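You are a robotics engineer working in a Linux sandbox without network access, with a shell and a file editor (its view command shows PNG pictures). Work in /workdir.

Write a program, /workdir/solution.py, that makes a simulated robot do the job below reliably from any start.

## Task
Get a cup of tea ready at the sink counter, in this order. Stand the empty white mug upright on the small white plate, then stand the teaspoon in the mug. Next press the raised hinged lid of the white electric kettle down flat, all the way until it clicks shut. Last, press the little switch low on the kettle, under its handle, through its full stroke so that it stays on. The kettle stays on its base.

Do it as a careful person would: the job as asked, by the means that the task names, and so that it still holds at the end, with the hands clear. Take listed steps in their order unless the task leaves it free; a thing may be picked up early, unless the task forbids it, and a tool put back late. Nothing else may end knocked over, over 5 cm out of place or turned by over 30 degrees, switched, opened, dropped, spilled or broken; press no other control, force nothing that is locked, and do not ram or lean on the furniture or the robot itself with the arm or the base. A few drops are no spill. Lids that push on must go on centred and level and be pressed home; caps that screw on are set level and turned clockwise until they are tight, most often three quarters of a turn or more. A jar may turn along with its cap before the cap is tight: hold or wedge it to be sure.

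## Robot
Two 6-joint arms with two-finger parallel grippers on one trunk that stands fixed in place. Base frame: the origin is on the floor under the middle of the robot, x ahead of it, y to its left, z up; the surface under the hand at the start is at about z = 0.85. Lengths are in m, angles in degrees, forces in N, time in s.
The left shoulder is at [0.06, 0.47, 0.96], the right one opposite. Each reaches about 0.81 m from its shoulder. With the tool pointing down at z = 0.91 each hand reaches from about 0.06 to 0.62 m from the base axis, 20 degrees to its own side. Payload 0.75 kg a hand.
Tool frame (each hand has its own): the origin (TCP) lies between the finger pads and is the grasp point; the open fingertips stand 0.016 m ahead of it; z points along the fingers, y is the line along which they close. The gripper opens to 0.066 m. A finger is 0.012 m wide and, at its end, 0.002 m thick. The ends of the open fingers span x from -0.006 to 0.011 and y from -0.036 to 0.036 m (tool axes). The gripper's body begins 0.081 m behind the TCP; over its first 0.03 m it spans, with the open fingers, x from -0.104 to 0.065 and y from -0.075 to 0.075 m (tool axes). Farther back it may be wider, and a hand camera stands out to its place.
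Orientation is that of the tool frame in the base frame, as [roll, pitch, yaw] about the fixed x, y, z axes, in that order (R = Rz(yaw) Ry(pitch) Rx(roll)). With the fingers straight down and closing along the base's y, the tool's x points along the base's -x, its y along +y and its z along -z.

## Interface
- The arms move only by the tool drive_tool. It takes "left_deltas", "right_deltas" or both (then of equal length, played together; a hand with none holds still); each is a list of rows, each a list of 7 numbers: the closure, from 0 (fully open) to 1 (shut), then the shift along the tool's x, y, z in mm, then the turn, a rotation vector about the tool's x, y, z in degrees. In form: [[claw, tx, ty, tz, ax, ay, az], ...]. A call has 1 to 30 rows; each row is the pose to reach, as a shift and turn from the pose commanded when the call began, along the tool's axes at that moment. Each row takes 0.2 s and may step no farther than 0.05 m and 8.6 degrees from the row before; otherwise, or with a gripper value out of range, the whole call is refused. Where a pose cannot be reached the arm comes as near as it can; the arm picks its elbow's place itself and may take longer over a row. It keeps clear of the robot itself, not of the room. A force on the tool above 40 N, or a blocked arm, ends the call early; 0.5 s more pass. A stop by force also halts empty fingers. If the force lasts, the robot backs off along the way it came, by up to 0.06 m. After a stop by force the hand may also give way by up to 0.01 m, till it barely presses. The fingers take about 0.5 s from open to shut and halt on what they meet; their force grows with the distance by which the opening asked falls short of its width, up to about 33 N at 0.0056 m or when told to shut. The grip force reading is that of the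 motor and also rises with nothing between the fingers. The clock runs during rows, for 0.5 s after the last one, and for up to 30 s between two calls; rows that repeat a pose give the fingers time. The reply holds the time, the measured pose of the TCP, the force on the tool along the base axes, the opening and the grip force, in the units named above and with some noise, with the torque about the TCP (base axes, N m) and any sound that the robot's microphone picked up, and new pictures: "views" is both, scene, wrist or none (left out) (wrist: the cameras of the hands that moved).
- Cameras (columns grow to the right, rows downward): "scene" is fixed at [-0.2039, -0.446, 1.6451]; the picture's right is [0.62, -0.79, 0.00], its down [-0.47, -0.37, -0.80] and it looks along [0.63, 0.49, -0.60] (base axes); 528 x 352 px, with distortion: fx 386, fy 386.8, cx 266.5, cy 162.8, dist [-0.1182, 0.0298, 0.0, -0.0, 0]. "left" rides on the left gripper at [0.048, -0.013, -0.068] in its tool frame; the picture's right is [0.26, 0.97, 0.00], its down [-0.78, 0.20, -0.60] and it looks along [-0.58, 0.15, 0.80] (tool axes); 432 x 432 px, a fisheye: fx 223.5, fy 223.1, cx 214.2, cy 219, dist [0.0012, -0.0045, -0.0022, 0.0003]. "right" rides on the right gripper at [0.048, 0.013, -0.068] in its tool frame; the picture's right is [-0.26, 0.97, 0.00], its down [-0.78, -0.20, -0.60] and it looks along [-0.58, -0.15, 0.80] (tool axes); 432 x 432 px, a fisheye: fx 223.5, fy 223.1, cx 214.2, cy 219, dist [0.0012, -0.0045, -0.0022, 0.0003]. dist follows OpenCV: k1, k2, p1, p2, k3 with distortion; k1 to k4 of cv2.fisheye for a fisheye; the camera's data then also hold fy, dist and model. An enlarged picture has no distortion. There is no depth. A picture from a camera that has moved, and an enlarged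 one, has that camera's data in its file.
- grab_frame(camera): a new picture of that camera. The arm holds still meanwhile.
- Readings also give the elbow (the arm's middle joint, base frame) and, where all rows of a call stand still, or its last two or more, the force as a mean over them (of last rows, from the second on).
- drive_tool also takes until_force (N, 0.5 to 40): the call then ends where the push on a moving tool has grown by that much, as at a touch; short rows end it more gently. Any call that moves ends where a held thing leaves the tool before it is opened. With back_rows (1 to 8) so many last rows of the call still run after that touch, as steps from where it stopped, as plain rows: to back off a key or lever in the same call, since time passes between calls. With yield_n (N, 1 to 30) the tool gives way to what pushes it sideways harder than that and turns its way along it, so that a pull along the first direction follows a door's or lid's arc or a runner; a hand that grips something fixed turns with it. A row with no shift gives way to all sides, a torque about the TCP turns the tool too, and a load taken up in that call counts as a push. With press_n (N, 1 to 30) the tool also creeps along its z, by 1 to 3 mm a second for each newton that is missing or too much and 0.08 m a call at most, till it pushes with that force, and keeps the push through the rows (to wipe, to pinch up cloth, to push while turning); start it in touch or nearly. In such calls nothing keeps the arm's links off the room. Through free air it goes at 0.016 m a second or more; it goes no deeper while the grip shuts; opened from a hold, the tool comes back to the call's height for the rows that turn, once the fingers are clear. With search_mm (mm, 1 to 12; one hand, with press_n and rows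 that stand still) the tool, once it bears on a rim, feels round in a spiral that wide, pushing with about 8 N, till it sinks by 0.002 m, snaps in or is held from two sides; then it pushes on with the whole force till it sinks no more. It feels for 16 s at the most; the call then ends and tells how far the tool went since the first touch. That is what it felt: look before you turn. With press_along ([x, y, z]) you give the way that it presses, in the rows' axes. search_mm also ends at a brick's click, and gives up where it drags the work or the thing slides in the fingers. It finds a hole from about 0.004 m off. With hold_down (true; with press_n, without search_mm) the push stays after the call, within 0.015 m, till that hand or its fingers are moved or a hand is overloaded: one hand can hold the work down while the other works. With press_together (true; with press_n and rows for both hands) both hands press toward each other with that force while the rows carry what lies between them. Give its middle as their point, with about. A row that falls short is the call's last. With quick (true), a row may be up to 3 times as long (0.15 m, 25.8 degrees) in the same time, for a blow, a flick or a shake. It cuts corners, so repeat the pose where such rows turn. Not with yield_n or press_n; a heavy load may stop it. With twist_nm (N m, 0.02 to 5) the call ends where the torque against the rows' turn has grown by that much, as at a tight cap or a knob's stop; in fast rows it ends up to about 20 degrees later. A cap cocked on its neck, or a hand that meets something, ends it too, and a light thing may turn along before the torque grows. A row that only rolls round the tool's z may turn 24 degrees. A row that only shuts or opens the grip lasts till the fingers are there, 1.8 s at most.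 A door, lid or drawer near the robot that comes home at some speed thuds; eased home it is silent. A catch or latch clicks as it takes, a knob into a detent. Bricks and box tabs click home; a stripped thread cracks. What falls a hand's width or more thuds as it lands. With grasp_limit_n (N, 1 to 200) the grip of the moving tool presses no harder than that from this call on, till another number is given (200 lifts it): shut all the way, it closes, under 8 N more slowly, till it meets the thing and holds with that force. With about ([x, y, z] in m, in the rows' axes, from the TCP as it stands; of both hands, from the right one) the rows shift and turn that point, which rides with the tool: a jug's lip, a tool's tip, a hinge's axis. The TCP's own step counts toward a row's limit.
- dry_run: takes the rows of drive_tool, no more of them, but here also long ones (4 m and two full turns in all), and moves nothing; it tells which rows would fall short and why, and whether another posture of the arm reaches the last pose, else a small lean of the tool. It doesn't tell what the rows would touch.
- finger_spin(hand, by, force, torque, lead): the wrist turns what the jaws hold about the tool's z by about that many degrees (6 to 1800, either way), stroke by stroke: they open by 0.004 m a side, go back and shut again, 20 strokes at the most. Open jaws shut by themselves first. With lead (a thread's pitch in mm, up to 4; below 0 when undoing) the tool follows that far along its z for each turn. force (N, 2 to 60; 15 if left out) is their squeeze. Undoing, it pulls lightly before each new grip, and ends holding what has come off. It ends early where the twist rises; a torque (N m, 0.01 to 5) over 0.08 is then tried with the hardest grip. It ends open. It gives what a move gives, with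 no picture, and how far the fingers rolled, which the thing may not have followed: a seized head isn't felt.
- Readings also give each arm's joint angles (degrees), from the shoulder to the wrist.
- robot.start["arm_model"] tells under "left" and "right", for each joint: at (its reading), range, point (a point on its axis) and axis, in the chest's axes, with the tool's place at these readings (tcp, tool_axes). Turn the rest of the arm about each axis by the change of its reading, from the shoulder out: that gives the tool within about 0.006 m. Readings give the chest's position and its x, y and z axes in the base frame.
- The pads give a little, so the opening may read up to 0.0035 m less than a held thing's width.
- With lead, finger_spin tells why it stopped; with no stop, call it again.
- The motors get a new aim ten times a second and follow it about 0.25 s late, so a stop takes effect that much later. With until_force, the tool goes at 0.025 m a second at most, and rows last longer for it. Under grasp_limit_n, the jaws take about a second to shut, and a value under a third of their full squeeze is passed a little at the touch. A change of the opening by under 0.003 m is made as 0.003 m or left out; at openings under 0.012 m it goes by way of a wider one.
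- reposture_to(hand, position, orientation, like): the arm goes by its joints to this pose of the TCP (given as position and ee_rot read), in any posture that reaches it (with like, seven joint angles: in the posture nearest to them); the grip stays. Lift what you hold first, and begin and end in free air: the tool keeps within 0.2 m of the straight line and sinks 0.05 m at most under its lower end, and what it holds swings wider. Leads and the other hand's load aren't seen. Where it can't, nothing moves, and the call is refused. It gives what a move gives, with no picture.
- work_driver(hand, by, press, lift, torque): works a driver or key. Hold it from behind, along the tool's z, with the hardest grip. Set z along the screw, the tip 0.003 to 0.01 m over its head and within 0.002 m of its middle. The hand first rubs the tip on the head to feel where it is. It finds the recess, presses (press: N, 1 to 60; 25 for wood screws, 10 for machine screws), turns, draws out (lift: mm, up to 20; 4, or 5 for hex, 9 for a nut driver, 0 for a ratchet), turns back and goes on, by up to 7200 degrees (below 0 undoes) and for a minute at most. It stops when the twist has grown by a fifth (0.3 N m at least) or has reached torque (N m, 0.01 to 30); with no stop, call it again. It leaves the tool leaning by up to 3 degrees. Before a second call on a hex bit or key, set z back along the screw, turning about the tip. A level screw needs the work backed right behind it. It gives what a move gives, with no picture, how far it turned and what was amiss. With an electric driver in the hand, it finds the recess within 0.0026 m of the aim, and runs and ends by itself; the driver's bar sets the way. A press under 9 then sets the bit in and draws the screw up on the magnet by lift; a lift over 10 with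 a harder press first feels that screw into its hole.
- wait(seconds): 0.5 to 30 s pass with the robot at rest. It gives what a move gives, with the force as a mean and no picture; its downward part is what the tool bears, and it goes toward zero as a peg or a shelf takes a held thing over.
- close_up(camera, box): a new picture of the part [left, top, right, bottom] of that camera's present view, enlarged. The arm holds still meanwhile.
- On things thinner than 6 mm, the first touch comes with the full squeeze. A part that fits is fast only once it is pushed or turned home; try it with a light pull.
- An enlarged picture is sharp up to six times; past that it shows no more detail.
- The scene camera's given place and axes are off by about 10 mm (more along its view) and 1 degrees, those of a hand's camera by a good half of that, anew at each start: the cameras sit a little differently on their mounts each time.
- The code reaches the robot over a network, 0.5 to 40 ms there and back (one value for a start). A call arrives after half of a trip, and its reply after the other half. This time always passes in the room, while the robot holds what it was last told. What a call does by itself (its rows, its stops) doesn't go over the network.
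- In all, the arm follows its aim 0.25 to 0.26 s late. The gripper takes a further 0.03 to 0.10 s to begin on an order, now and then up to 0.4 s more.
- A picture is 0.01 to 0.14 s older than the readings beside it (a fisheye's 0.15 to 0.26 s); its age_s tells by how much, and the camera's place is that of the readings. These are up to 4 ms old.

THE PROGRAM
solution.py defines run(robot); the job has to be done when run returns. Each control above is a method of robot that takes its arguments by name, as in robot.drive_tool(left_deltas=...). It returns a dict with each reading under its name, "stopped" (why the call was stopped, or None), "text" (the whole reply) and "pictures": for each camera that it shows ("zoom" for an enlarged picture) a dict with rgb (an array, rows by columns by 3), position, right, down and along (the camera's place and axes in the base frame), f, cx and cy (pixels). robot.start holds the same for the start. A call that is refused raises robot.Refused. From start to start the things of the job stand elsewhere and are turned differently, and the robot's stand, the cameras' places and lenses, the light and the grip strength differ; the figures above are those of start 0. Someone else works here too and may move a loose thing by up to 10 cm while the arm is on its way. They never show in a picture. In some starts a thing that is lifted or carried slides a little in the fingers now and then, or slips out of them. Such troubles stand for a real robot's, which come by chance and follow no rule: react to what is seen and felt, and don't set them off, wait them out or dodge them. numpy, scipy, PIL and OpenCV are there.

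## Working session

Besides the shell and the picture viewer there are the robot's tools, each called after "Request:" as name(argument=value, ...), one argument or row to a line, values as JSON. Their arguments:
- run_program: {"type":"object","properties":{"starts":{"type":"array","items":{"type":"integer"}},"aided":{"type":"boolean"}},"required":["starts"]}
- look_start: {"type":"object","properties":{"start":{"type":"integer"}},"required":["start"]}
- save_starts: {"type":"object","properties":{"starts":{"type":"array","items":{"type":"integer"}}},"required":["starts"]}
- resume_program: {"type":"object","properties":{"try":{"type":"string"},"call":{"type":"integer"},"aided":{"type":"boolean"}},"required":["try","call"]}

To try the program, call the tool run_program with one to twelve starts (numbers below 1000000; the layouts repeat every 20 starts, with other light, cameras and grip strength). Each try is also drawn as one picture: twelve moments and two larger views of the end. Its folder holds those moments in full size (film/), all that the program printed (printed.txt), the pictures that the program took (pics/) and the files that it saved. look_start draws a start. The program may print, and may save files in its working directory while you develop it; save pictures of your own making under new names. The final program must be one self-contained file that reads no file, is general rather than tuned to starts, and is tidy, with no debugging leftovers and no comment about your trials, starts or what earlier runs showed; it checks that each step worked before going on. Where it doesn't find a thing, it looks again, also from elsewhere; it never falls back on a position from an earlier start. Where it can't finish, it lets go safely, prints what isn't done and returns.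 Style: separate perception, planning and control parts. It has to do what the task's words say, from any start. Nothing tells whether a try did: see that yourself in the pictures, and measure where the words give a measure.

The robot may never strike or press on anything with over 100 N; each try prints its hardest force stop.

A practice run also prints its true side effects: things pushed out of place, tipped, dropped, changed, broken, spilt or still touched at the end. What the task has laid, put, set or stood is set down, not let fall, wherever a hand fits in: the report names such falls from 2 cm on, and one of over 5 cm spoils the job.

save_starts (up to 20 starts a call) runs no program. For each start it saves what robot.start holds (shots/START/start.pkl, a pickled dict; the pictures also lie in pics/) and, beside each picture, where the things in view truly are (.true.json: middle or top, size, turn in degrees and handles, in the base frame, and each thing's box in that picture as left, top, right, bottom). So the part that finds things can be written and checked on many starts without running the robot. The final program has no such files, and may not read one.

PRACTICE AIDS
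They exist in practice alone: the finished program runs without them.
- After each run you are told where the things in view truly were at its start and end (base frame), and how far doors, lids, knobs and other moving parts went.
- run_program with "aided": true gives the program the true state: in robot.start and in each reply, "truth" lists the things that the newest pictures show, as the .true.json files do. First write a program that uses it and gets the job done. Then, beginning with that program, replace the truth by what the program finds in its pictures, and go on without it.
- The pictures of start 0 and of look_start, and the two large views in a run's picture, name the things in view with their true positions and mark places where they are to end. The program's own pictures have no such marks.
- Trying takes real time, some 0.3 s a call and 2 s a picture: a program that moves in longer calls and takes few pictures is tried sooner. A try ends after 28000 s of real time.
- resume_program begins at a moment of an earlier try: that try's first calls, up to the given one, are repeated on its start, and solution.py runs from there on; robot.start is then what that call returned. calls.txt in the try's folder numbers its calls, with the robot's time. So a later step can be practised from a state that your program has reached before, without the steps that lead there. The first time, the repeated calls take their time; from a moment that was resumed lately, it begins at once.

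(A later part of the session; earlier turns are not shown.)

```bash
cd /workdir; show(){ echo "== $1"; awk '/dev drop|!! None/{f=1} f' runs/026_start$1/notes.txt | grep -v "rim plate\|rim mug\|> stand\|plan_look\|TRUTH small\|find_mug\|> let_go" | awk '/    match/{if($3>m)m=$3; next} {if(m)printf "(%s) ",m; m=0; print}' | cut -c1-170 | sed -n "$2,$3p"; }; show 104 1 45; show 115 1 60
```

```text
== 104
[110] PRINT Beginning this step again, because dev drop.
[119] TRUTH teaspoon [0.34, -0.107, 0.907] -80.0 61 [0.85, 0.964]
[128]   sight r 443 [-2, 0, 2, 0, 0, 0] tip [338, -57, 1015] open 66.0
[128] rim_is_crossed True
(2.67) [128] find_spoon P[341.3, -99.4, 897.5]h-82z[0.12, -0.85, 0.52]
[128] pick right at 115 skew -180 pitch 44 [41.0, 13.0, 104.0, 52.0, 48.0, -88.0] aside P[313.8, -183.4, 858.8]h-42z[0.19, -0.17, -0.97]
[133]   sight r 165 [3, 2, 2, 1, 0, 0] tip [339, -66, 1012] open 66.0
(0.96) [133] refind_spoon None
(1.62) [133] find_spoon None
(0.96) [133] refind_spoon None
[139]   sight r 500 [-6, -2, -2, 0, 0, 0] tip [415, -333, 975] open 66.0
(1.71) [139] find_spoon None
[143]   sight r 271 [-1, 3, 2, 0, 0, 0] tip [261, -302, 979] open 66.0
(2.04) [143] find_spoon None
[147]   sight r 215 [5, 0, 0, 0, 0, 0] tip [271, -131, 980] open 66.0
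(1.66) [147] find_spoon None
[157]   sight r 379 [1, -3, -1, 0, 0, 0] tip [413, -161, 977] open 66.0
(1.52) [157] find_spoon None
[165]   sight l 438 [0, 0, 1, 0, 0, 0] tip [406, 85, 978] open 66.0
(1.73) [165] find_spoon None
[173]   sight l 190 [1, -3, 3, -1, 0, 0] tip [276, 96, 981] open 66.0
(1.31) [173] find_spoon None
[173] PRINT Beginning this step again, because the spoon was not found.
[182] TRUTH teaspoon [0.34, -0.107, 0.907] -80.0 61 [0.85, 0.964]
[191]   sight r 430 [-2, 2, 0, 0, 0, 0] tip [339, -55, 1013] open 66.0
[191] rim_is_crossed False
(2.26) [191] find_spoon P[341.0, -100.1, 897.5]h-85z[0.07, -0.85, 0.52]
[191] pick right at 115 skew 0 pitch 44 [40.0, 12.0, 108.0, 53.0, 45.0, 91.0] aside P[355.5, -224.1, 861.8]h95z[0.02, -0.26, -0.97]
[200]   sight r 647 [3, 0, -1, 0, -1, 0] tip [339, -70, 1011] open 66.0
(1.16) [200] refind_spoon None
(1.77) [200] find_spoon P[337.7, -103.9, 894.5]h-79z[0.15, -0.78, 0.6]
[200] PRINT Beginning this step again, because the spoon is out of reach.
[209] TRUTH teaspoon [0.34, -0.107, 0.907] -80.0 61 [0.85, 0.964]
(2.49) [209] refind_spoon P[341.2, -100.5, 898.5]h-85z[0.07, -0.8, 0.6]
[209] pick right at 115 skew 0 pitch 8 [53.0, 23.0, 80.0, 6.0, 72.0, 136.0] aside P[317.7, -207.7, 860.6]h135z[0.5, -0.5, -0.71]
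[217]   sight r 341 [1, -1, 2, 0, 0, 0] tip [338, -62, 1011] open 66.0
(1.10) [217] refind_spoon None
(1.67) [217] find_spoon None
(1.10) [217] refind_spoon None
[225]   sight r 515 [-5, 1, -1, 0, 0, 0] tip [416, -329, 977] open 66.0
(1.65) [225] find_spoon None
[229]   sight r 271 [-1, 3, 2, 0, 0, 0] tip [260, -305, 977] open 66.0
(1.97) [229] find_spoon None
[233]   sight r 206 [5, 0, 0, 0, 0, 0] tip [268, -129, 978] open 66.0
(1.74) [233] find_spoon None
== 115
[161] PRINT Beginning this step again, because dev drop.
[170] TRUTH teaspoon [0.376, -0.394, 0.853] 148.0 178 [0.848, 0.858]
[179]   sight r 500 [0, -3, 0, 0, 0, 0] tip [338, -183, 1010] open 65.8
[179] rim_is_crossed False
(2.17) [179] find_spoon P[371.8, -392.1, 850.0]h149z[0.0, 0.0, 1.0]
[179] pick right at 103 skew 0 pitch 0 [10.0, 9.0, 118.0, 0.0, 53.0, -139.0] aside None
[183]   sight r 258 [2, 1, 0, 0, 0, 0] tip [408, -409, 920] open 65.8
(2.51) [183] refind_spoon P[372.9, -392.8, 850.0]h146z[0.0, 0.0, 1.0]
[186]   sight r 199 [0, 0, 0, 0, 0, 0] tip [407, -416, 896] open 65.8
(2.27) [186] refind_spoon P[377.2, -395.4, 850.0]h149z[0.0, 0.0, 1.0]
[192]   sight r 69 [0, 0, 0, 0, 0, 0] tip [407, -415, 861] open 33.9
[198] press 5.1 3.3/6 0.5/4 0.2/13 -0.0/20
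[206]   sight r 516 [0, -2, -1, 0, 0, 0] tip [299, -179, 972] open 11.9
[208] PRINT Beginning this step again, because dev drop.
[218] TRUTH teaspoon [0.305, -0.269, 0.857] 175.0 177 [0.85, 0.864]
[227]   sight r 497 [0, -1, 0, 0, 0, 0] tip [338, -181, 1010] open 66.0
[227] rim_is_crossed False
(3.06) [227] find_spoon P[301.4, -266.9, 850.0]h178z[0.0, 0.0, 1.0]
[227] pick right at 55 skew 15 pitch 15 [47.0, -4.0, 137.0, -15.0, 35.0, -134.0] aside P[443.1, -301.9, 864.0]h13z[0.25, 0.06, -0.97]
[232]   sight r 118 [1, 1, 1, 0, 0, 0] tip [295, -267, 920] open 66.0
(2.38) [232] refind_spoon P[305.0, -268.5, 850.0]h175z[0.0, 0.0, 1.0]
[236]   sight r 75 [0, 0, 0, 0, 0, 0] tip [297, -268, 894] open 66.0
(2.28) [236] refind_spoon P[305.0, -268.5, 850.0]h175z[0.0, 0.0, 1.0]
[240]   sight r None [0, 0, 0, 0, 0, 0] tip [299, -269, 860] open 33.9
[247] !! None stopped in row 2 (right hand): the force on the tool passed its limit at 40 N (the readings are from after the stop); the commanded pose is now the measured
[247] press 7.0 
[247] PRINT Beginning this step again, because the right arm met something, or lost what it held.
[257] TRUTH teaspoon [0.305, -0.269, 0.857] 175.0 177 [0.85, 0.864]
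(3.08) [257] refind_spoon P[300.1, -267.1, 850.0]h178z[0.0, 0.0, 1.0]
[257] pick right at 55 skew 15 pitch 0 [42.0, 2.0, 127.0, 0.0, 50.0, -151.0] aside P[424.3, -317.4, 866.0]h-27z[-0.0, 0.0, -1.0]
[266]   sight r 63 [0, 0, 1, 0, 0, 0] tip [291, -268, 918] open 66.0
(2.51) [266] refind_spoon P[303.7, -268.6, 850.0]h175z[0.0, 0.0, 1.0]
[270]   sight r None [0, 0, 0, 0, 0, 0] tip [297, -267, 895] open 66.0
(2.39) [270] refind_spoon P[305.0, -268.8, 850.0]h174z[0.0, 0.0, 1.0]
[276]   sight r None [0, 0, 0, 0, 0, 0] tip [297, -268, 861] open 33.9
[281] press 5.9 5.9/24 5.8/34
[284] press 5.9 5.9/26 5.9/32
[287] press 5.9 5.8/26 5.8/32
[300] press 24.7 20.8/7 16.5/6 13.4/6 8.8/5 5.6/7 3.5/10 2.8/14
[311] TRUTH teaspoon [0.441, -0.323, 0.853] 153.0 178 [0.848, 0.858]
(2.01) [311] refind_spoon None
[320]   sight r 493 [-1, 0, -1, 0, 0, 0] tip [337, -180, 1007] open 66.0
[320] rim_is_crossed False
(2.72) [320] find_spoon P[434.3, -322.7, 850.0]h155z[0.0, 0.0, 1.0]
[320] pick right at 103 skew 0 pitch 0 [18.0, 22.0, 98.0, 0.0, 60.0, -137.0] aside None
[324]   sight r 276 [1, 1, 0, 0, 0, 0] tip [470, -338, 920] open 66.0
(2.10) [324] refind_spoon None
(2.08) [324] find_spoon P[446.6, -328.2, 850.0]h156z[0.0, 0.0, 1.0]
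[324] pick right at 103 skew 0 pitch 0 [17.0, 24.0, 95.0, 0.0, 61.0, -139.0] aside None
[328]   sight r 298 [0, 0, 0, 0, 0, 0] tip [482, -344, 919] open 66.0
(1.94) [328] refind_spoon None
(1.89) [328] find_spoon P[437.7, -321.9, 850.0]h152z[0.0, 0.0, 1.0]
[328] pick right at 103 skew 0 pitch 0 [18.0, 22.0, 98.0, 0.0, 60.0, -134.0] aside None
[332]   sight r 280 [0, 0, 0, 0, 0, 0] tip [472, -341, 921] open 66.0
(1.90) [332] refind_spoon None
(1.98) [332] find_spoon P[446.1, -328.8, 850.0]h156z[0.0, 0.0, 1.0]
[332] pick right at 103 skew 0 pitch 0 [17.0, 23.0, 96.0, 0.0, 61.0, -139.0] aside None
[336]   sight r 291 [0, -1, 0, 0, 0, 0] tip [484, -346, 917] open 66.0
(1.84) [336] refind_spoon None
(1.95) [336] find_spoon P[437.0, -322.2, 850.0]h151z[0.0, 0.0, 1.0]
```

```bash
cd /workdir && show(){ echo "== $1"; awk '/dev drop|!! None/{f=1} f' runs/026_start$1/notes.txt | grep -v "rim plate\|rim mug\|> stand\|plan_look\|TRUTH small\|find_mug\|> let_go" | awk '/    match/{if($3>m)m=$3; next} {if(m)printf "(%s) ",m; m=0; print}' | cut -c1-170 | sed -n "$2,$3p"; }; show 113 1 50; show 118 1 60
```

```text
== 113
[112] PRINT Beginning this step again, because dev drop.
[122] TRUTH teaspoon [0.27, -0.062, 0.857] 155.0 3 [0.85, 0.865]
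[129]   sight l 410 [0, -1, 1, 0, 0, 0] tip [354, 12, 1016] open 65.9
[129] rim_is_crossed False
(2.71) [129] find_spoon P[264.6, -60.3, 850.0]h157z[0.0, 0.0, 1.0]
[129] pick right at 55 skew 15 pitch 0 [65.0, 27.0, 90.0, 0.0, 63.0, -107.0] aside P[347.5, -171.3, 866.0]h-8z[-0.0, 0.0, -1.0]
[143]   sight r 63 [0, 3, 1, 1, 0, 0] tip [255, -55, 918] open 65.9
(2.48) [143] refind_spoon P[263.6, -62.6, 850.0]h156z[0.0, 0.0, 1.0]
[148]   sight r 46 [0, 0, 0, 0, 0, 0] tip [256, -59, 896] open 65.9
(2.27) [148] refind_spoon P[262.4, -62.1, 850.0]h156z[0.0, 0.0, 1.0]
[153]   sight r None [0, 0, 0, 0, 0, 0] tip [257, -59, 860] open 33.9
[161] press 5.3 3.0/6 0.8/0 0.9/13 1.0/16
[173] press 25.5 21.4/3 18.1/6 13.9/6 9.8/6 5.0/5 1.8/8 0.3/14 0.3/18
[184] TRUTH teaspoon [0.369, -0.175, 0.854] 171.0 0 [0.85, 0.857]
(2.02) [184] refind_spoon None
[191]   sight l 359 [-1, 0, 0, 0, 0, 0] tip [355, 36, 1012] open 65.9
[191] rim_is_crossed False
(3.64) [191] find_spoon P[364.9, -174.0, 850.0]h172z[0.0, 0.0, 1.0]
[191] pick right at 103 skew 0 pitch 0 [41.0, 25.0, 93.0, 0.0, 62.0, -131.0] aside None
[204]   sight r 271 [1, -4, 1, 0, 0, 0] tip [405, -181, 922] open 65.9
(2.80) [204] refind_spoon P[362.2, -174.9, 850.0]h172z[0.0, 0.0, 1.0]
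[207]   sight r 191 [0, 1, -1, 0, 0, 0] tip [403, -179, 895] open 65.9
(2.96) [207] refind_spoon P[362.2, -174.9, 850.0]h172z[0.0, 0.0, 1.0]
[211]   sight r 78 [0, 0, -1, 0, 0, 0] tip [403, -181, 860] open 33.9
[217] press 5.1 2.7/6 0.5/7 0.4/15 0.4/14
[224]   sight r 516 [-2, 1, 0, 0, 0, -1] tip [297, 1, 974] open 11.8
[226] PRINT Beginning this step again, because dev drop.
[236] TRUTH teaspoon [0.191, -0.087, 0.855] 52.0 90 [0.828, 0.881]
[243]   sight l 363 [0, -1, 0, 0, 0, 0] tip [356, 35, 1011] open 65.9
[243] rim_is_crossed False
(1.96) [243] find_spoon None
[256]   sight r 543 [2, -4, 4, 1, 0, 0] tip [422, -333, 980] open 65.9
(1.59) [256] find_spoon None
[260]   sight r 366 [-3, 2, 5, 0, 0, 0] tip [260, -303, 983] open 65.9
(1.78) [260] find_spoon None
[264]   sight r 233 [2, 1, -5, 0, 0, 0] tip [267, -128, 976] open 65.9
(1.55) [264] find_spoon None
[268]   sight r 472 [1, -4, -2, 0, 0, 0] tip [403, -152, 978] open 65.9
(1.56) [268] find_spoon None
[278]   sight l 293 [-2, 1, 0, 0, 0, 0] tip [420, 99, 979] open 65.9
(1.68) [278] find_spoon None
[283]   sight l 201 [0, -4, 1, 0, 0, 0] tip [277, 97, 980] open 65.9
(1.41) [283] find_spoon None
[283] PRINT ended: the spoon was not found
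[283] > withdraw
== 118
[122] !! None stopped in row 8 (right hand): the held thing left the tool; the commanded pose is now the measured one
[122] PRINT Beginning this step again, because the right arm met something, or lost what it held.
[131] TRUTH teaspoon [0.441, -0.307, 0.853] -97.0 0 [0.85, 0.857]
[138]   sight l 327 [1, 4, 1, 0, 0, 0] tip [362, 35, 1012] open 66.0
[138] rim_is_crossed False
(3.43) [138] find_spoon P[439.3, -306.4, 850.0]h-96z[0.0, -0.0, 1.0]
[138] pick right at 103 skew 0 pitch 0 [27.0, 23.0, 97.0, -0.0, 60.0, 123.0] aside None
[150]   sight r 310 [0, 1, 0, 0, 0, 0] tip [444, -265, 922] open 65.8
(2.62) [150] refind_spoon P[438.0, -307.5, 850.0]h-97z[0.0, 0.0, 1.0]
[153]   sight r 242 [0, 1, 0, 0, 0, 0] tip [442, -267, 894] open 65.8
(2.86) [153] refind_spoon P[437.8, -308.7, 850.0]h-97z[0.0, 0.0, 1.0]
[158]   sight r 82 [0, 0, 0, 0, 0, 0] tip [443, -267, 858] open 33.8
[163] press 4.1 1.2/6 0.4/8 0.4/9
[169]   sight r 270 [1, 1, -2, 0, 0, 0] tip [368, -34, 970] open 11.8
[171] PRINT Beginning this step again, because dev drop.
[180] TRUTH teaspoon [0.264, -0.165, 0.857] 51.0 4 [0.85, 0.864]
[187]   sight l 326 [0, 0, 0, 0, 0, 0] tip [359, 34, 1012] open 66.0
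[187] rim_is_crossed False
(3.15) [187] find_spoon P[266.5, -159.2, 850.0]h50z[0.0, 0.0, 1.0]
[187] pick right at 103 skew 0 pitch 0 [57.0, 8.0, 120.0, 0.0, 52.0, 7.0] aside None
[199]   sight r 203 [0, 3, 1, -1, 0, 0] tip [238, -186, 920] open 65.8
(2.64) [199] refind_spoon P[268.1, -157.3, 850.0]h50z[0.0, 0.0, 1.0]
[203]   sight r 163 [0, 0, 0, 0, 0, 0] tip [242, -189, 895] open 65.8
(2.71) [203] refind_spoon P[268.0, -155.5, 850.0]h49z[0.0, 0.0, 1.0]
[209]   sight r 50 [0, -1, 1, 0, 0, 0] tip [242, -189, 861] open 33.8
[215] press 4.9 2.0/7 0.4/11 0.2/19 0.2/24
[222]   sight r 288 [2, -3, 1, 0, 0, 0] tip [367, -42, 976] open 12.0
[224] PRINT Beginning this step again, because dev drop.
[233] TRUTH teaspoon [0.222, -0.173, 0.859] 20.0 90 [0.84, 0.877]
[240]   sight l 327 [0, 0, 0, 0, 0, 0] tip [362, 38, 1009] open 66.0
[240] rim_is_crossed False
(1.78) [240] find_spoon None
[253]   sight r 495 [-4, 2, 1, 0, 0, 0] tip [415, -328, 978] open 66.0
(1.56) [253] find_spoon None
[257]   sight r 336 [-1, 1, 0, 0, 0, 0] tip [262, -305, 977] open 66.0
(1.98) [257] find_spoon None
[261]   sight r 230 [4, -1, -2, 0, 0, 0] tip [270, -131, 979] open 66.0
(1.43) [261] find_spoon None
[265]   sight r 428 [0, -1, 1, 0, 0, 0] tip [405, -150, 982] open 66.0
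(1.51) [265] find_spoon None
[275]   sight l 260 [1, 0, 0, 0, 0, 0] tip [423, 119, 985] open 66.0
(1.47) [275] find_spoon None
[280]   sight l 135 [1, -5, 5, 0, 0, 0] tip [276, 93, 982] open 66.0
(1.14) [280] find_spoon None
[280] PRINT ended: the spoon was not found
[280] > withdraw
```

```bash
cd /workdir && wc -l src/*.py && cat src/q_job.py
```

```text
    99 src/a_head.py
   285 src/b_view.py
   109 src/c_map.py
    96 src/d_fingers.py
   188 src/e_things.py
   140 src/f_kettle.py
   204 src/g_spoon.py
    42 src/k_scene.py
    60 src/m_kin.py
   136 src/n_room.py
   292 src/o_plans.py
   238 src/p_arm.py
   489 src/q_job.py
  2378 total
# ======================================================================================
# The job
# ======================================================================================

ATTEMPTS = 4
LOOKOUTS = {"left": [(0.34, 0.22, -35), (0.30, 0.05, -55)],
            "right": [(0.34, -0.35, 25), (0.30, -0.12, 50)]}
LOOKOUT_Z = 1.05
CLOSE_LOOKOUTS = np.array([(0.44, -0.33, 1.07), (0.28, -0.30, 1.07), (0.28, -0.12, 1.07),
                           (0.42, -0.14, 1.07), (0.42, 0.08, 1.07), (0.28, 0.08, 1.07)])
COUNTER_GRID = Grid((0.27, -0.54), (0.66, 0.40), 0.00125)
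KETTLE_GRID = Grid((0.33, -0.45), (0.65, 0.35), 0.015)


def lookout_poses(side):
    return [Pose(np.array([x, y, LOOKOUT_Z]), tilted(heading, 0)) for x, y, heading in LOOKOUTS[side]]


class Job:
    def __init__(self, robot):
        self.scene = SceneCamera(robot)
        self.arms = {side: Arm(robot, side) for side in SHOULDER}
        self.first_views = {side: View.of(robot.start["pictures"][side]) for side in SHOULDER}
        self.room = room_blocks(None)
        self.counter = self.kettle = self.plate = self.mug = self.spoon = None
        self.tiles = self.earlier_tiles = None
        self.lid = LID_OPEN

    # ---- getting about

    def blocks(self, touching=None, without=None):
        """What the arms have to keep clear of. A spoon not seen lying may stand in the mug."""
        blocks = list(self.room)
        if self.kettle is not None and without != "kettle":
            blocks += kettle_blocks(self.kettle, self.lid, touching == "kettle")
        if self.plate is not None:
            blocks.append(plate_block(self.plate, touching == "plate"))
        if self.mug is not None and without != "mug":
            blocks += mug_blocks(self.mug, touching == "mug")
        if self.spoon is not None and without != "spoon":
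            blocks += spoon_blocks(self.spoon)
        if self.spoon is None and self.mug is not None and without not in ("mug", "spoon"):
            blocks.append(standing_spoon_block(self.mug))
        return blocks

    def go_home(self, arm):
        if arm.is_parked:
            arm.unpark()
        elif not arm.is_home:
            arm.travel(HOME, self.blocks())

    def clear_the_view(self):
        """Takes both arms from between the fixed camera and the counter."""
        for arm in self.arms.values():
            if not arm.is_parked:
                self.go_home(arm)
                if self.scene.view.pose.p[1] * OUTWARD[arm.side] > 0:
                    arm.park()

    def take_arm(self, side):
        """Gives this arm, ready to go, with the other one out of its way."""
        for arm in self.arms.values():
            if arm.is_parked == (arm.side == side):
                self.go_home(arm)
        return self.arms[side]

    # ---- finding things

    def look_out(self, side):
        """This hand's views of the counter, one after the other."""
        arm = self.take_arm(side)
        arm.open_to(FULL_OPENING)
        for pose in lookout_poses(side):
            arm.travel_to(pose, self.blocks())
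            yield arm.picture() if self.counter is None else arm.sight(self.counter)
        self.go_home(arm)

    def look_from(self, place):
        """A hand's view down from this place, or None if no hand gets there."""
        look = plan_look_from(place, self.blocks())
        if look is None:
            return None
        side, pose = look
        arm = self.take_arm(side)
        arm.open_to(FULL_OPENING)
        arm.travel_to(pose, self.blocks())
        return arm.sight(self.counter)

    def calibrate_hand(self, side):
        """Finds how the hand's camera sits, and gives its views of the counter."""
        arm = self.arms[side]
        views = [self.first_views[side], *self.look_out(side)]
        arm.mount = calibrate_mount(views, arm.opening, arm.given_mount) or arm.given_mount
        return [view.at(view.pose @ arm.given_mount.inverse() @ arm.mount) for view in views]

    def survey(self):
        """Maps the counter and finds the kettle on it."""
        right, left = self.calibrate_hand("right"), self.calibrate_hand("left")
        self.clear_the_view()
        self.counter = self.scene.map_counter(self.scene.tiles(), right + left[1:])
        sighting = self.counter.locate(right[0])
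        self.room = room_blocks(None if sighting is None else find_jug_flank(sighting.view))
        self.locate_kettle()
        self.find_crockery(self.counter.tiles)
        self.earlier_tiles = self.tiles
        self.spoon = self.spoon_in(self.tiles)

    def search(self, name, finder, views, sides=("right", "left")):
        """What finder finds in these views, or else in the hands' views from their lookouts."""
        hands = ([view] for side in sides for view in self.look_out(side))
        for some in chain([views], hands):
            found = finder(some)
            if found is not None:
                return found
        raise Trouble(f"the {name} was not found")

    def locate_kettle(self):
        """Finds the kettle with the fixed camera, or else with both hands."""
        self.clear_the_view()
        place = search_kettle([self.scene.picture()], KETTLE_GRID)
        kettle = find_kettle([self.scene.close_up(box_around(place, 0.12, 0.30))], place)
        if kettle is None:
            views = [view for side in SHOULDER for view in self.look_out(side)]
            kettle = find_kettle(views, search_kettle(views, KETTLE_GRID))
        if kettle is None:
            raise Trouble("the kettle was not found")
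        self.kettle = kettle

    def mug_in(self, views):
        """The mug: on the plate, on the counter, or else leaning on the plate."""
        return (find_mug(views, Grid.around(self.plate, 0.05), self.plate[2] + PLATE_FLOOR)
                or find_mug(views, COUNTER_GRID)
                or find_leaning_mug(views, self.plate))

    def spoon_in(self, views, may_lie=True):
        """The spoon, likelier where the counter has changed since the mug was set down."""
        def is_likely(spoon):
            return lies_on_change(spoon, self.earlier_tiles, self.tiles)
        return find_spoon(views, self.plate, self.mug, is_likely, may_lie)

    def comb_for_spoon(self):
        """The spoon, which the hands look for from close above the counter."""
        self.spoon = None
        for view in filter(None, map(self.look_from, CLOSE_LOOKOUTS)):
            spoon = self.spoon_in([view])
            if spoon is not None:
                return spoon
        raise Trouble("the spoon was not found")

    def note_mug(self, mug):
        """Takes in a new sighting; a handle that does not show is as before if the mug is."""
        if mug.handle is None and self.mug and level_distance(mug.rim, self.mug.rim) < 0.015:
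            mug = replace(mug, handle=self.mug.handle)
        self.mug = mug

    def find_crockery(self, tiles=None):
        """Finds the plate and the mug in these close-ups, or in new ones."""
        self.clear_the_view()
        self.tiles = tiles or self.scene.tiles()
        self.plate = self.search("plate", lambda views: find_rim(
            views, PLATE_RIM, COUNTER_GRID, least=0.6), self.tiles)
        self.note_mug(self.search("mug", self.mug_in, self.tiles, ("left", "right")))

    def mug_is_on_plate(self):
        return level_distance(self.mug.foot, self.plate) < 0.016 and self.mug.lean == UPRIGHT

    def follow_mug(self, view, reach):
        """Finds the mug in a hand's view, near where it is taken to be."""
        mug = refind_mug(view, self.mug, reach)
        if mug is None:
            raise Trouble("the mug is not where it was")
        self.note_mug(mug if reach > 0.02 else replace(mug, handle=self.mug.handle))

    def follow_plate(self):
        """Looks for the plate past the arm, and gives how far it has shifted, if it shows."""
        seen = find_rim([self.scene.close_up(box_around(self.plate, 0.19))], PLATE_RIM,
                        Grid.around(self.plate, 0.19, 0.00125), least=0.33)
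        shift = np.zeros(3) if seen is None else seen - self.plate
        self.plate = self.plate + shift
        if np.linalg.norm(shift) > 0.025:
            raise Trouble("the plate is not where it was")
        return shift

    # ---- the mug

    def stand_mug_on_plate(self):
        for _ in range(ATTEMPTS + 2):
            if not self.mug_is_on_plate():
                self.attempt(self.move_mug)
                self.find_crockery()
                self.earlier_tiles = self.tiles
        if not self.mug_is_on_plate():
            raise Trouble("the mug did not come to stand on the plate")

    def move_mug(self):
        arm, move = self.hover_over_mug()
        held = self.pick_mug(arm, move)
        _, path = plan_carry(move.side, move.grip, (self.mug.foot, move.pick_heading),
                             (move.target, move.place_heading), self.blocks(without="mug"))
        arm.lift_to(path[0])
        for first in range(1, len(path), 3):
            held = self.mug_in_hand(arm, held)
            arm.glide([at_carry_height(pose, held) for pose in path[first - 1:first + 3]])
        self.set_mug_down(arm, move, held)

    def hover_over_mug(self):
        """Plans the mug's move and brings the hand over it, anew if it stands otherwise."""
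        for _ in range(4):
            move = plan_mug_onto_plate(self.mug, self.plate, self.blocks(without="mug"))
            if move is None:
                raise Trouble("the mug is out of reach")
            arm, planned = self.take_arm(move.side), self.mug
            arm.open_to(FULL_OPENING)
            arm.travel_to(holding(move.grip, self.mug, move.pick_heading).shifted(0.10 * UP),
                          self.blocks())
            self.follow_mug(arm.sight(self.counter), 0.12)
            if (level_distance(self.mug.rim, planned.rim) < 0.012
                    and pinch_is_free(move.grip, move.pick_heading, self.mug)):
                return arm, move
        raise Trouble("the mug does not stay in its place")

    def pick_mug(self, arm, move):
        """Pinches the mug's wall; gives the pose of its rim in the tool."""
        arm.open_to(PINCH_OPENING)
        for above, reach in ((0.045, 0.02), (0.026, 0.012), (0.0, 0.008)):
            arm.settle(holding(move.grip, self.mug, move.pick_heading, above))
            self.follow_mug(arm.sight(self.counter), reach)
        arm.settle(holding(move.grip, self.mug, move.pick_heading), 0.002)
        arm.grasp()
        return arm.pose.inverse() @ self.mug.frame()

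    def mug_in_hand(self, arm, held):
        """The pose of the held mug's rim in the tool, as the hand's camera now shows it."""
        view = arm.sight(self.counter)
        rim = refind_rim(view, MUG_RIM, arm.pose @ held)
        if rim is None:
            raise Trouble("the mug is not in the hand")
        return arm.pose.inverse() @ rim

    def set_mug_down(self, arm, move, held):
        target, axes = move.target, holding(move.grip, Mug(move.target), move.place_heading).R
        target = target + self.follow_plate()
        for height in (0.014, 0.005):
            held = self.mug_in_hand(arm, held)
            arm.settle(upright_over(axes, held, target + height * UP))
        if not arm.press_down(0.016, 0.004):
            raise Trouble("the mug did not meet anything")
        swing = move.place_heading - move.pick_heading
        self.mug = Mug(target, None if self.mug.handle is None else self.mug.handle + swing)
        arm.open_to(0.012)
        arm.open_to(0.030)
        arm.glide([arm.pose.shifted(0.06 * UP)], 0.008)

    # ---- the spoon

    def stand_spoon_in_mug(self):
        was_let_in = False
        for attempts_left in range(ATTEMPTS + 2, -1, -1):
            self.stand_mug_on_plate()
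            self.spoon = ((self.spoon and refind_spoon(self.tiles, self.spoon))
                          or self.spoon_outside_mug(was_let_in))
            if self.spoon is None:
                return
            if attempts_left:
                was_let_in = self.attempt(self.move_spoon)
                self.find_crockery()
        raise Trouble("the spoon did not come to stand in the mug")

    def spoon_outside_mug(self, was_let_in):
        """Looks into the mug; gives None if the spoon stands in it, and else the spoon's pose.

        A handle on the rim may also be that of a spoon that fell against the mug's outside."""
        self.spoon = None
        view = self.look_from(self.mug.rim + 0.17 * UP)
        if view is None:
            raise Trouble("no hand can look into the mug")
        self.follow_mug(view, 0.02)
        if not rim_is_crossed(view, self.mug):
            return self.spoon_in(self.tiles) or self.comb_for_spoon()
        if was_let_in:
            return None
        return self.spoon_in(self.tiles, may_lie=False) or self.spoon_in([view], may_lie=False)

    def move_spoon(self):
        """Moves the spoon into the mug or to a handier place; tells whether into the mug."""
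        arm, move = self.hover_over_spoon()
        self.pick_spoon(arm, move.pick)
        held = arm.pose.inverse() @ self.spoon if move.aside else spoon_in_hand(arm.pose)
        arm.load, self.spoon = spoon_balls(held), None
        arm.lift_to(move.pick.shifted(0.04 * UP))
        if move.aside:
            self.lay_spoon_aside(arm, held, move.aside)
        else:
            self.put_spoon_in(arm, held)
        return move.aside is None

    def plan_spoon(self):
        """The spoon's move into the mug or, if it lies awkwardly for that, to a free spot."""
        blocks = self.blocks(without="spoon")
        move = ((lies_flat(self.spoon)
                 and plan_spoon_into_mug(self.spoon, self.mug, blocks, self.blocks("mug", "spoon")))
                or plan_spoon_aside(self.spoon, blocks)
                or plan_spoon_aside(self.spoon, self.blocks("plate", "spoon")))
        if move is None:
            raise Trouble("the spoon is out of reach")
        return move

    def hover_over_spoon(self):
        """Plans the spoon's move and brings the hand over it, anew if it lies otherwise."""
        for _ in range(4):
            move, planned = self.plan_spoon(), self.spoon
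            arm = self.take_arm(move.side)
            arm.open_to(FULL_OPENING)
            arm.travel_to(move.pick.shifted(0.07 * UP), self.blocks())
            views = [arm.sight(self.counter)]
            seen = (refind_spoon(views, planned) or self.spoon_in(views)
                    or refind_spoon(views, planned, FAINT_MATCH))
            self.spoon = seen or self.comb_for_spoon()
            if seen and is_near(seen, planned, 0.008, 5):
                return arm, replace(move, pick=seen @ planned.inverse() @ move.pick)
        raise Trouble("the spoon does not stay in its place")

    def pick_spoon(self, arm, pick):
        """Lowers the fingers on both sides of the spoon's handle and pinches it."""
        arm.settle(pick.shifted(0.045 * UP))
        if refind_spoon([arm.sight(self.counter)], self.spoon, FAINT_MATCH) is None:
            raise Trouble("the spoon is not where it was")
        arm.open_to(PINCH_OPENING)
        arm.settle(pick.shifted(0.010 * UP))
        arm.sight(self.counter)
        arm.settle(pick.shifted(0.005 * UP))
        below = 0.001 if lies_flat(self.spoon) else 0.005
        for _ in range(3):
            arm.press_down(arm.pose.p[2] - pick.p[2] + below, 0.0025, step=0.002)
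            if arm.pose.p[2] - pick.p[2] < 0.0022:
                break
        arm.grasp()
        self.check_grip(arm)

    def check_grip(self, arm):
        if not arm.is_holding:
            raise Trouble("the spoon is not in the hand")

    def lay_spoon_aside(self, arm, held, pose):
        arm.travel_to(pose.shifted(0.025 * UP), self.blocks(without="spoon"))
        self.check_grip(arm)
        arm.set_down()
        self.spoon = pose @ held
        arm.glide([arm.pose.shifted(0.06 * UP)], 0.008)

    def put_spoon_in(self, arm, held):
        blocks = self.blocks(without="spoon")
        way = plan_spoon_axes(arm.side, held, self.mug, self.blocks("mug", "spoon"), arm.joints[5])
        if way is None:
            raise Trouble("the mug is out of the spoon's reach")
        _, axes = way
        lookout = spoon_lookout(axes, self.mug)
        arm.roll_if_clear(joints_for(arm.side, lookout)[5], blocks)
        arm.travel_to(lookout, blocks)
        self.check_grip(arm)
        self.follow_mug(arm.sight(self.counter), 0.015)
        over, inside, floor = spoon_path(axes, held, self.mug)
        arm.travel_to(over.shifted(0.025 * UP), blocks)
        arm.settle(over, 0.002)
        self.check_grip(arm)
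        arm.glide([inside, floor.shifted(0.012 * UP)], 0.008)
        arm.settle(floor.shifted(0.007 * UP), 0.002, 0.008)
        arm.press_down(0.008, 0.002, step=0.002)
        arm.open_to(0.03)
        arm.glide([arm.pose.shifted(-0.07 * axes[:, 2] + 0.02 * UP)], 0.008)

    # ---- the kettle

    def face_kettle(self, push):
        """Looks at the kettle with the hand that will push it, and shuts the fingers."""
        arm = self.take_arm(push.side)
        arm.open_to(FULL_OPENING)
        heading = heading_of(-self.kettle.R[:, 0]) + push.flank * 62
        place = self.kettle.apply([0.07, 0, 0.225]) - 0.20 * level(heading)
        arm.travel_to(Pose(place, tilted(heading, 15)), self.blocks())
        view = arm.sight(self.counter)
        kettle = refine_kettle([view], self.kettle)
        if kettle is None:
            self.locate_kettle()
            raise Trouble("the kettle is not where it was")
        self.kettle = kettle
        return arm, view

    def shut_lid(self):
        for arm in self.arms.values():
            arm.sounds.clear()
        if not any(self.attempt(self.press_lid) for _ in range(ATTEMPTS)):
            raise Trouble("the kettle's lid did not click shut")

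    def press_lid(self):
        """Tips the lid over and presses it home; tells whether it is shut."""
        push = plan_lid_push(self.kettle, self.blocks(without="kettle")
                             + kettle_blocks(self.kettle, 0, True))
        if push is None:
            raise Trouble("the kettle's lid is out of reach")
        arm, _ = self.face_kettle(push)
        arm.open_to(0)
        arm.travel_to(lid_push_pose(push, self.kettle, LID_OPEN, 0.045), self.blocks())
        arm.glide([lid_push_pose(push, self.kettle, angle) for angle in range(88, 7, -10)], 0.006)
        self.lid = 0.0
        arm.settle(lid_push_pose(push, self.kettle, 8), 0.003)
        arm.press_down(0.03, 0.034, arm.heard_click)
        arm.glide([lid_push_pose(push, self.kettle, 0, 0.045)], 0.008)
        _, view = self.face_kettle(push)
        self.lid = lid_angle(view, self.kettle)
        return self.lid < (15 if arm.heard_click() else 3)

    def switch_on(self):
        if not any(self.attempt(self.press_switch) for _ in range(ATTEMPTS)):
            raise Trouble("the kettle's switch did not stay on")

    def press_switch(self):
        """Presses the switch down; tells whether its lamp stays lit."""
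        push = plan_switch_push(self.kettle, self.blocks("kettle"))
        if push is None:
            raise Trouble("the kettle's switch is out of reach")
        arm = self.take_arm(push.side)
        arm.open_to(FULL_OPENING)
        arm.travel_to(switch_push_pose(push, self.kettle, 0.006, 0.10), self.blocks())
        arm.sight(self.counter)
        arm.open_to(0)
        arm.settle(switch_push_pose(push, self.kettle, 0.006, 0.035))
        arm.sight(self.counter)
        arm.settle(switch_push_pose(push, self.kettle, 0.006, 0.020))
        arm.settle(switch_push_pose(push, self.kettle, 0.006), 0.002, 0.005)
        arm.sounds.clear()
        arm.press_down(0.026, 0.030, arm.heard_click)
        arm.glide([switch_push_pose(push, self.kettle, 0.002, 0.005),
                   switch_push_pose(push, self.kettle, 0.004, 0.08)], 0.008)
        _, view = self.face_kettle(push)
        return lamp_is_lit(view, self.kettle)

    # ---- trouble, and the end

    def attempt(self, move):
        """Gives what the move gives, or None after letting go because of trouble in it."""
        try:
            return move()
        except Trouble as trouble:
            print(f"Beginning this step again, because {trouble}.")
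            self.let_go()
            return None

    def let_go(self):
        """Puts back what a hand still holds, and draws the hands away from things."""
        for arm in self.arms.values():
            if arm.is_holding:
                arm.put_back()
            if not (arm.is_home or arm.is_parked):
                with suppress(Trouble):
                    arm.back_off(0.07)

    def check_crockery(self):
        """Looks whether the mug still stands on the plate, and sets things right if not."""
        self.find_crockery()
        if not self.mug_is_on_plate():
            self.stand_spoon_in_mug()
            self.switch_on()

    def withdraw(self):
        with suppress(Trouble):
            self.let_go()
        for arm in self.arms.values():
            with suppress(Trouble):
                self.go_home(arm)


def run(robot):
    job = Job(robot)
    steps = [("finding the things", job.survey),
             ("standing the mug on the plate", job.stand_mug_on_plate),
             ("standing the spoon in the mug", job.stand_spoon_in_mug),
             ("shutting the kettle's lid", job.shut_lid),
             ("switching the kettle on", job.switch_on),
             ("making sure that the mug has stayed on the plate", job.check_crockery)]
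    for index, (_, step) in enumerate(steps):
        try:
            step()
        except (Trouble, robot.Refused) as trouble:
            print(f"Not done, because {trouble}: " + "; ".join(name for name, _ in steps[index:]))
            break
    else:
        print("Done: mug on the plate, spoon in the mug, lid shut, kettle on.")
    job.withdraw()
```

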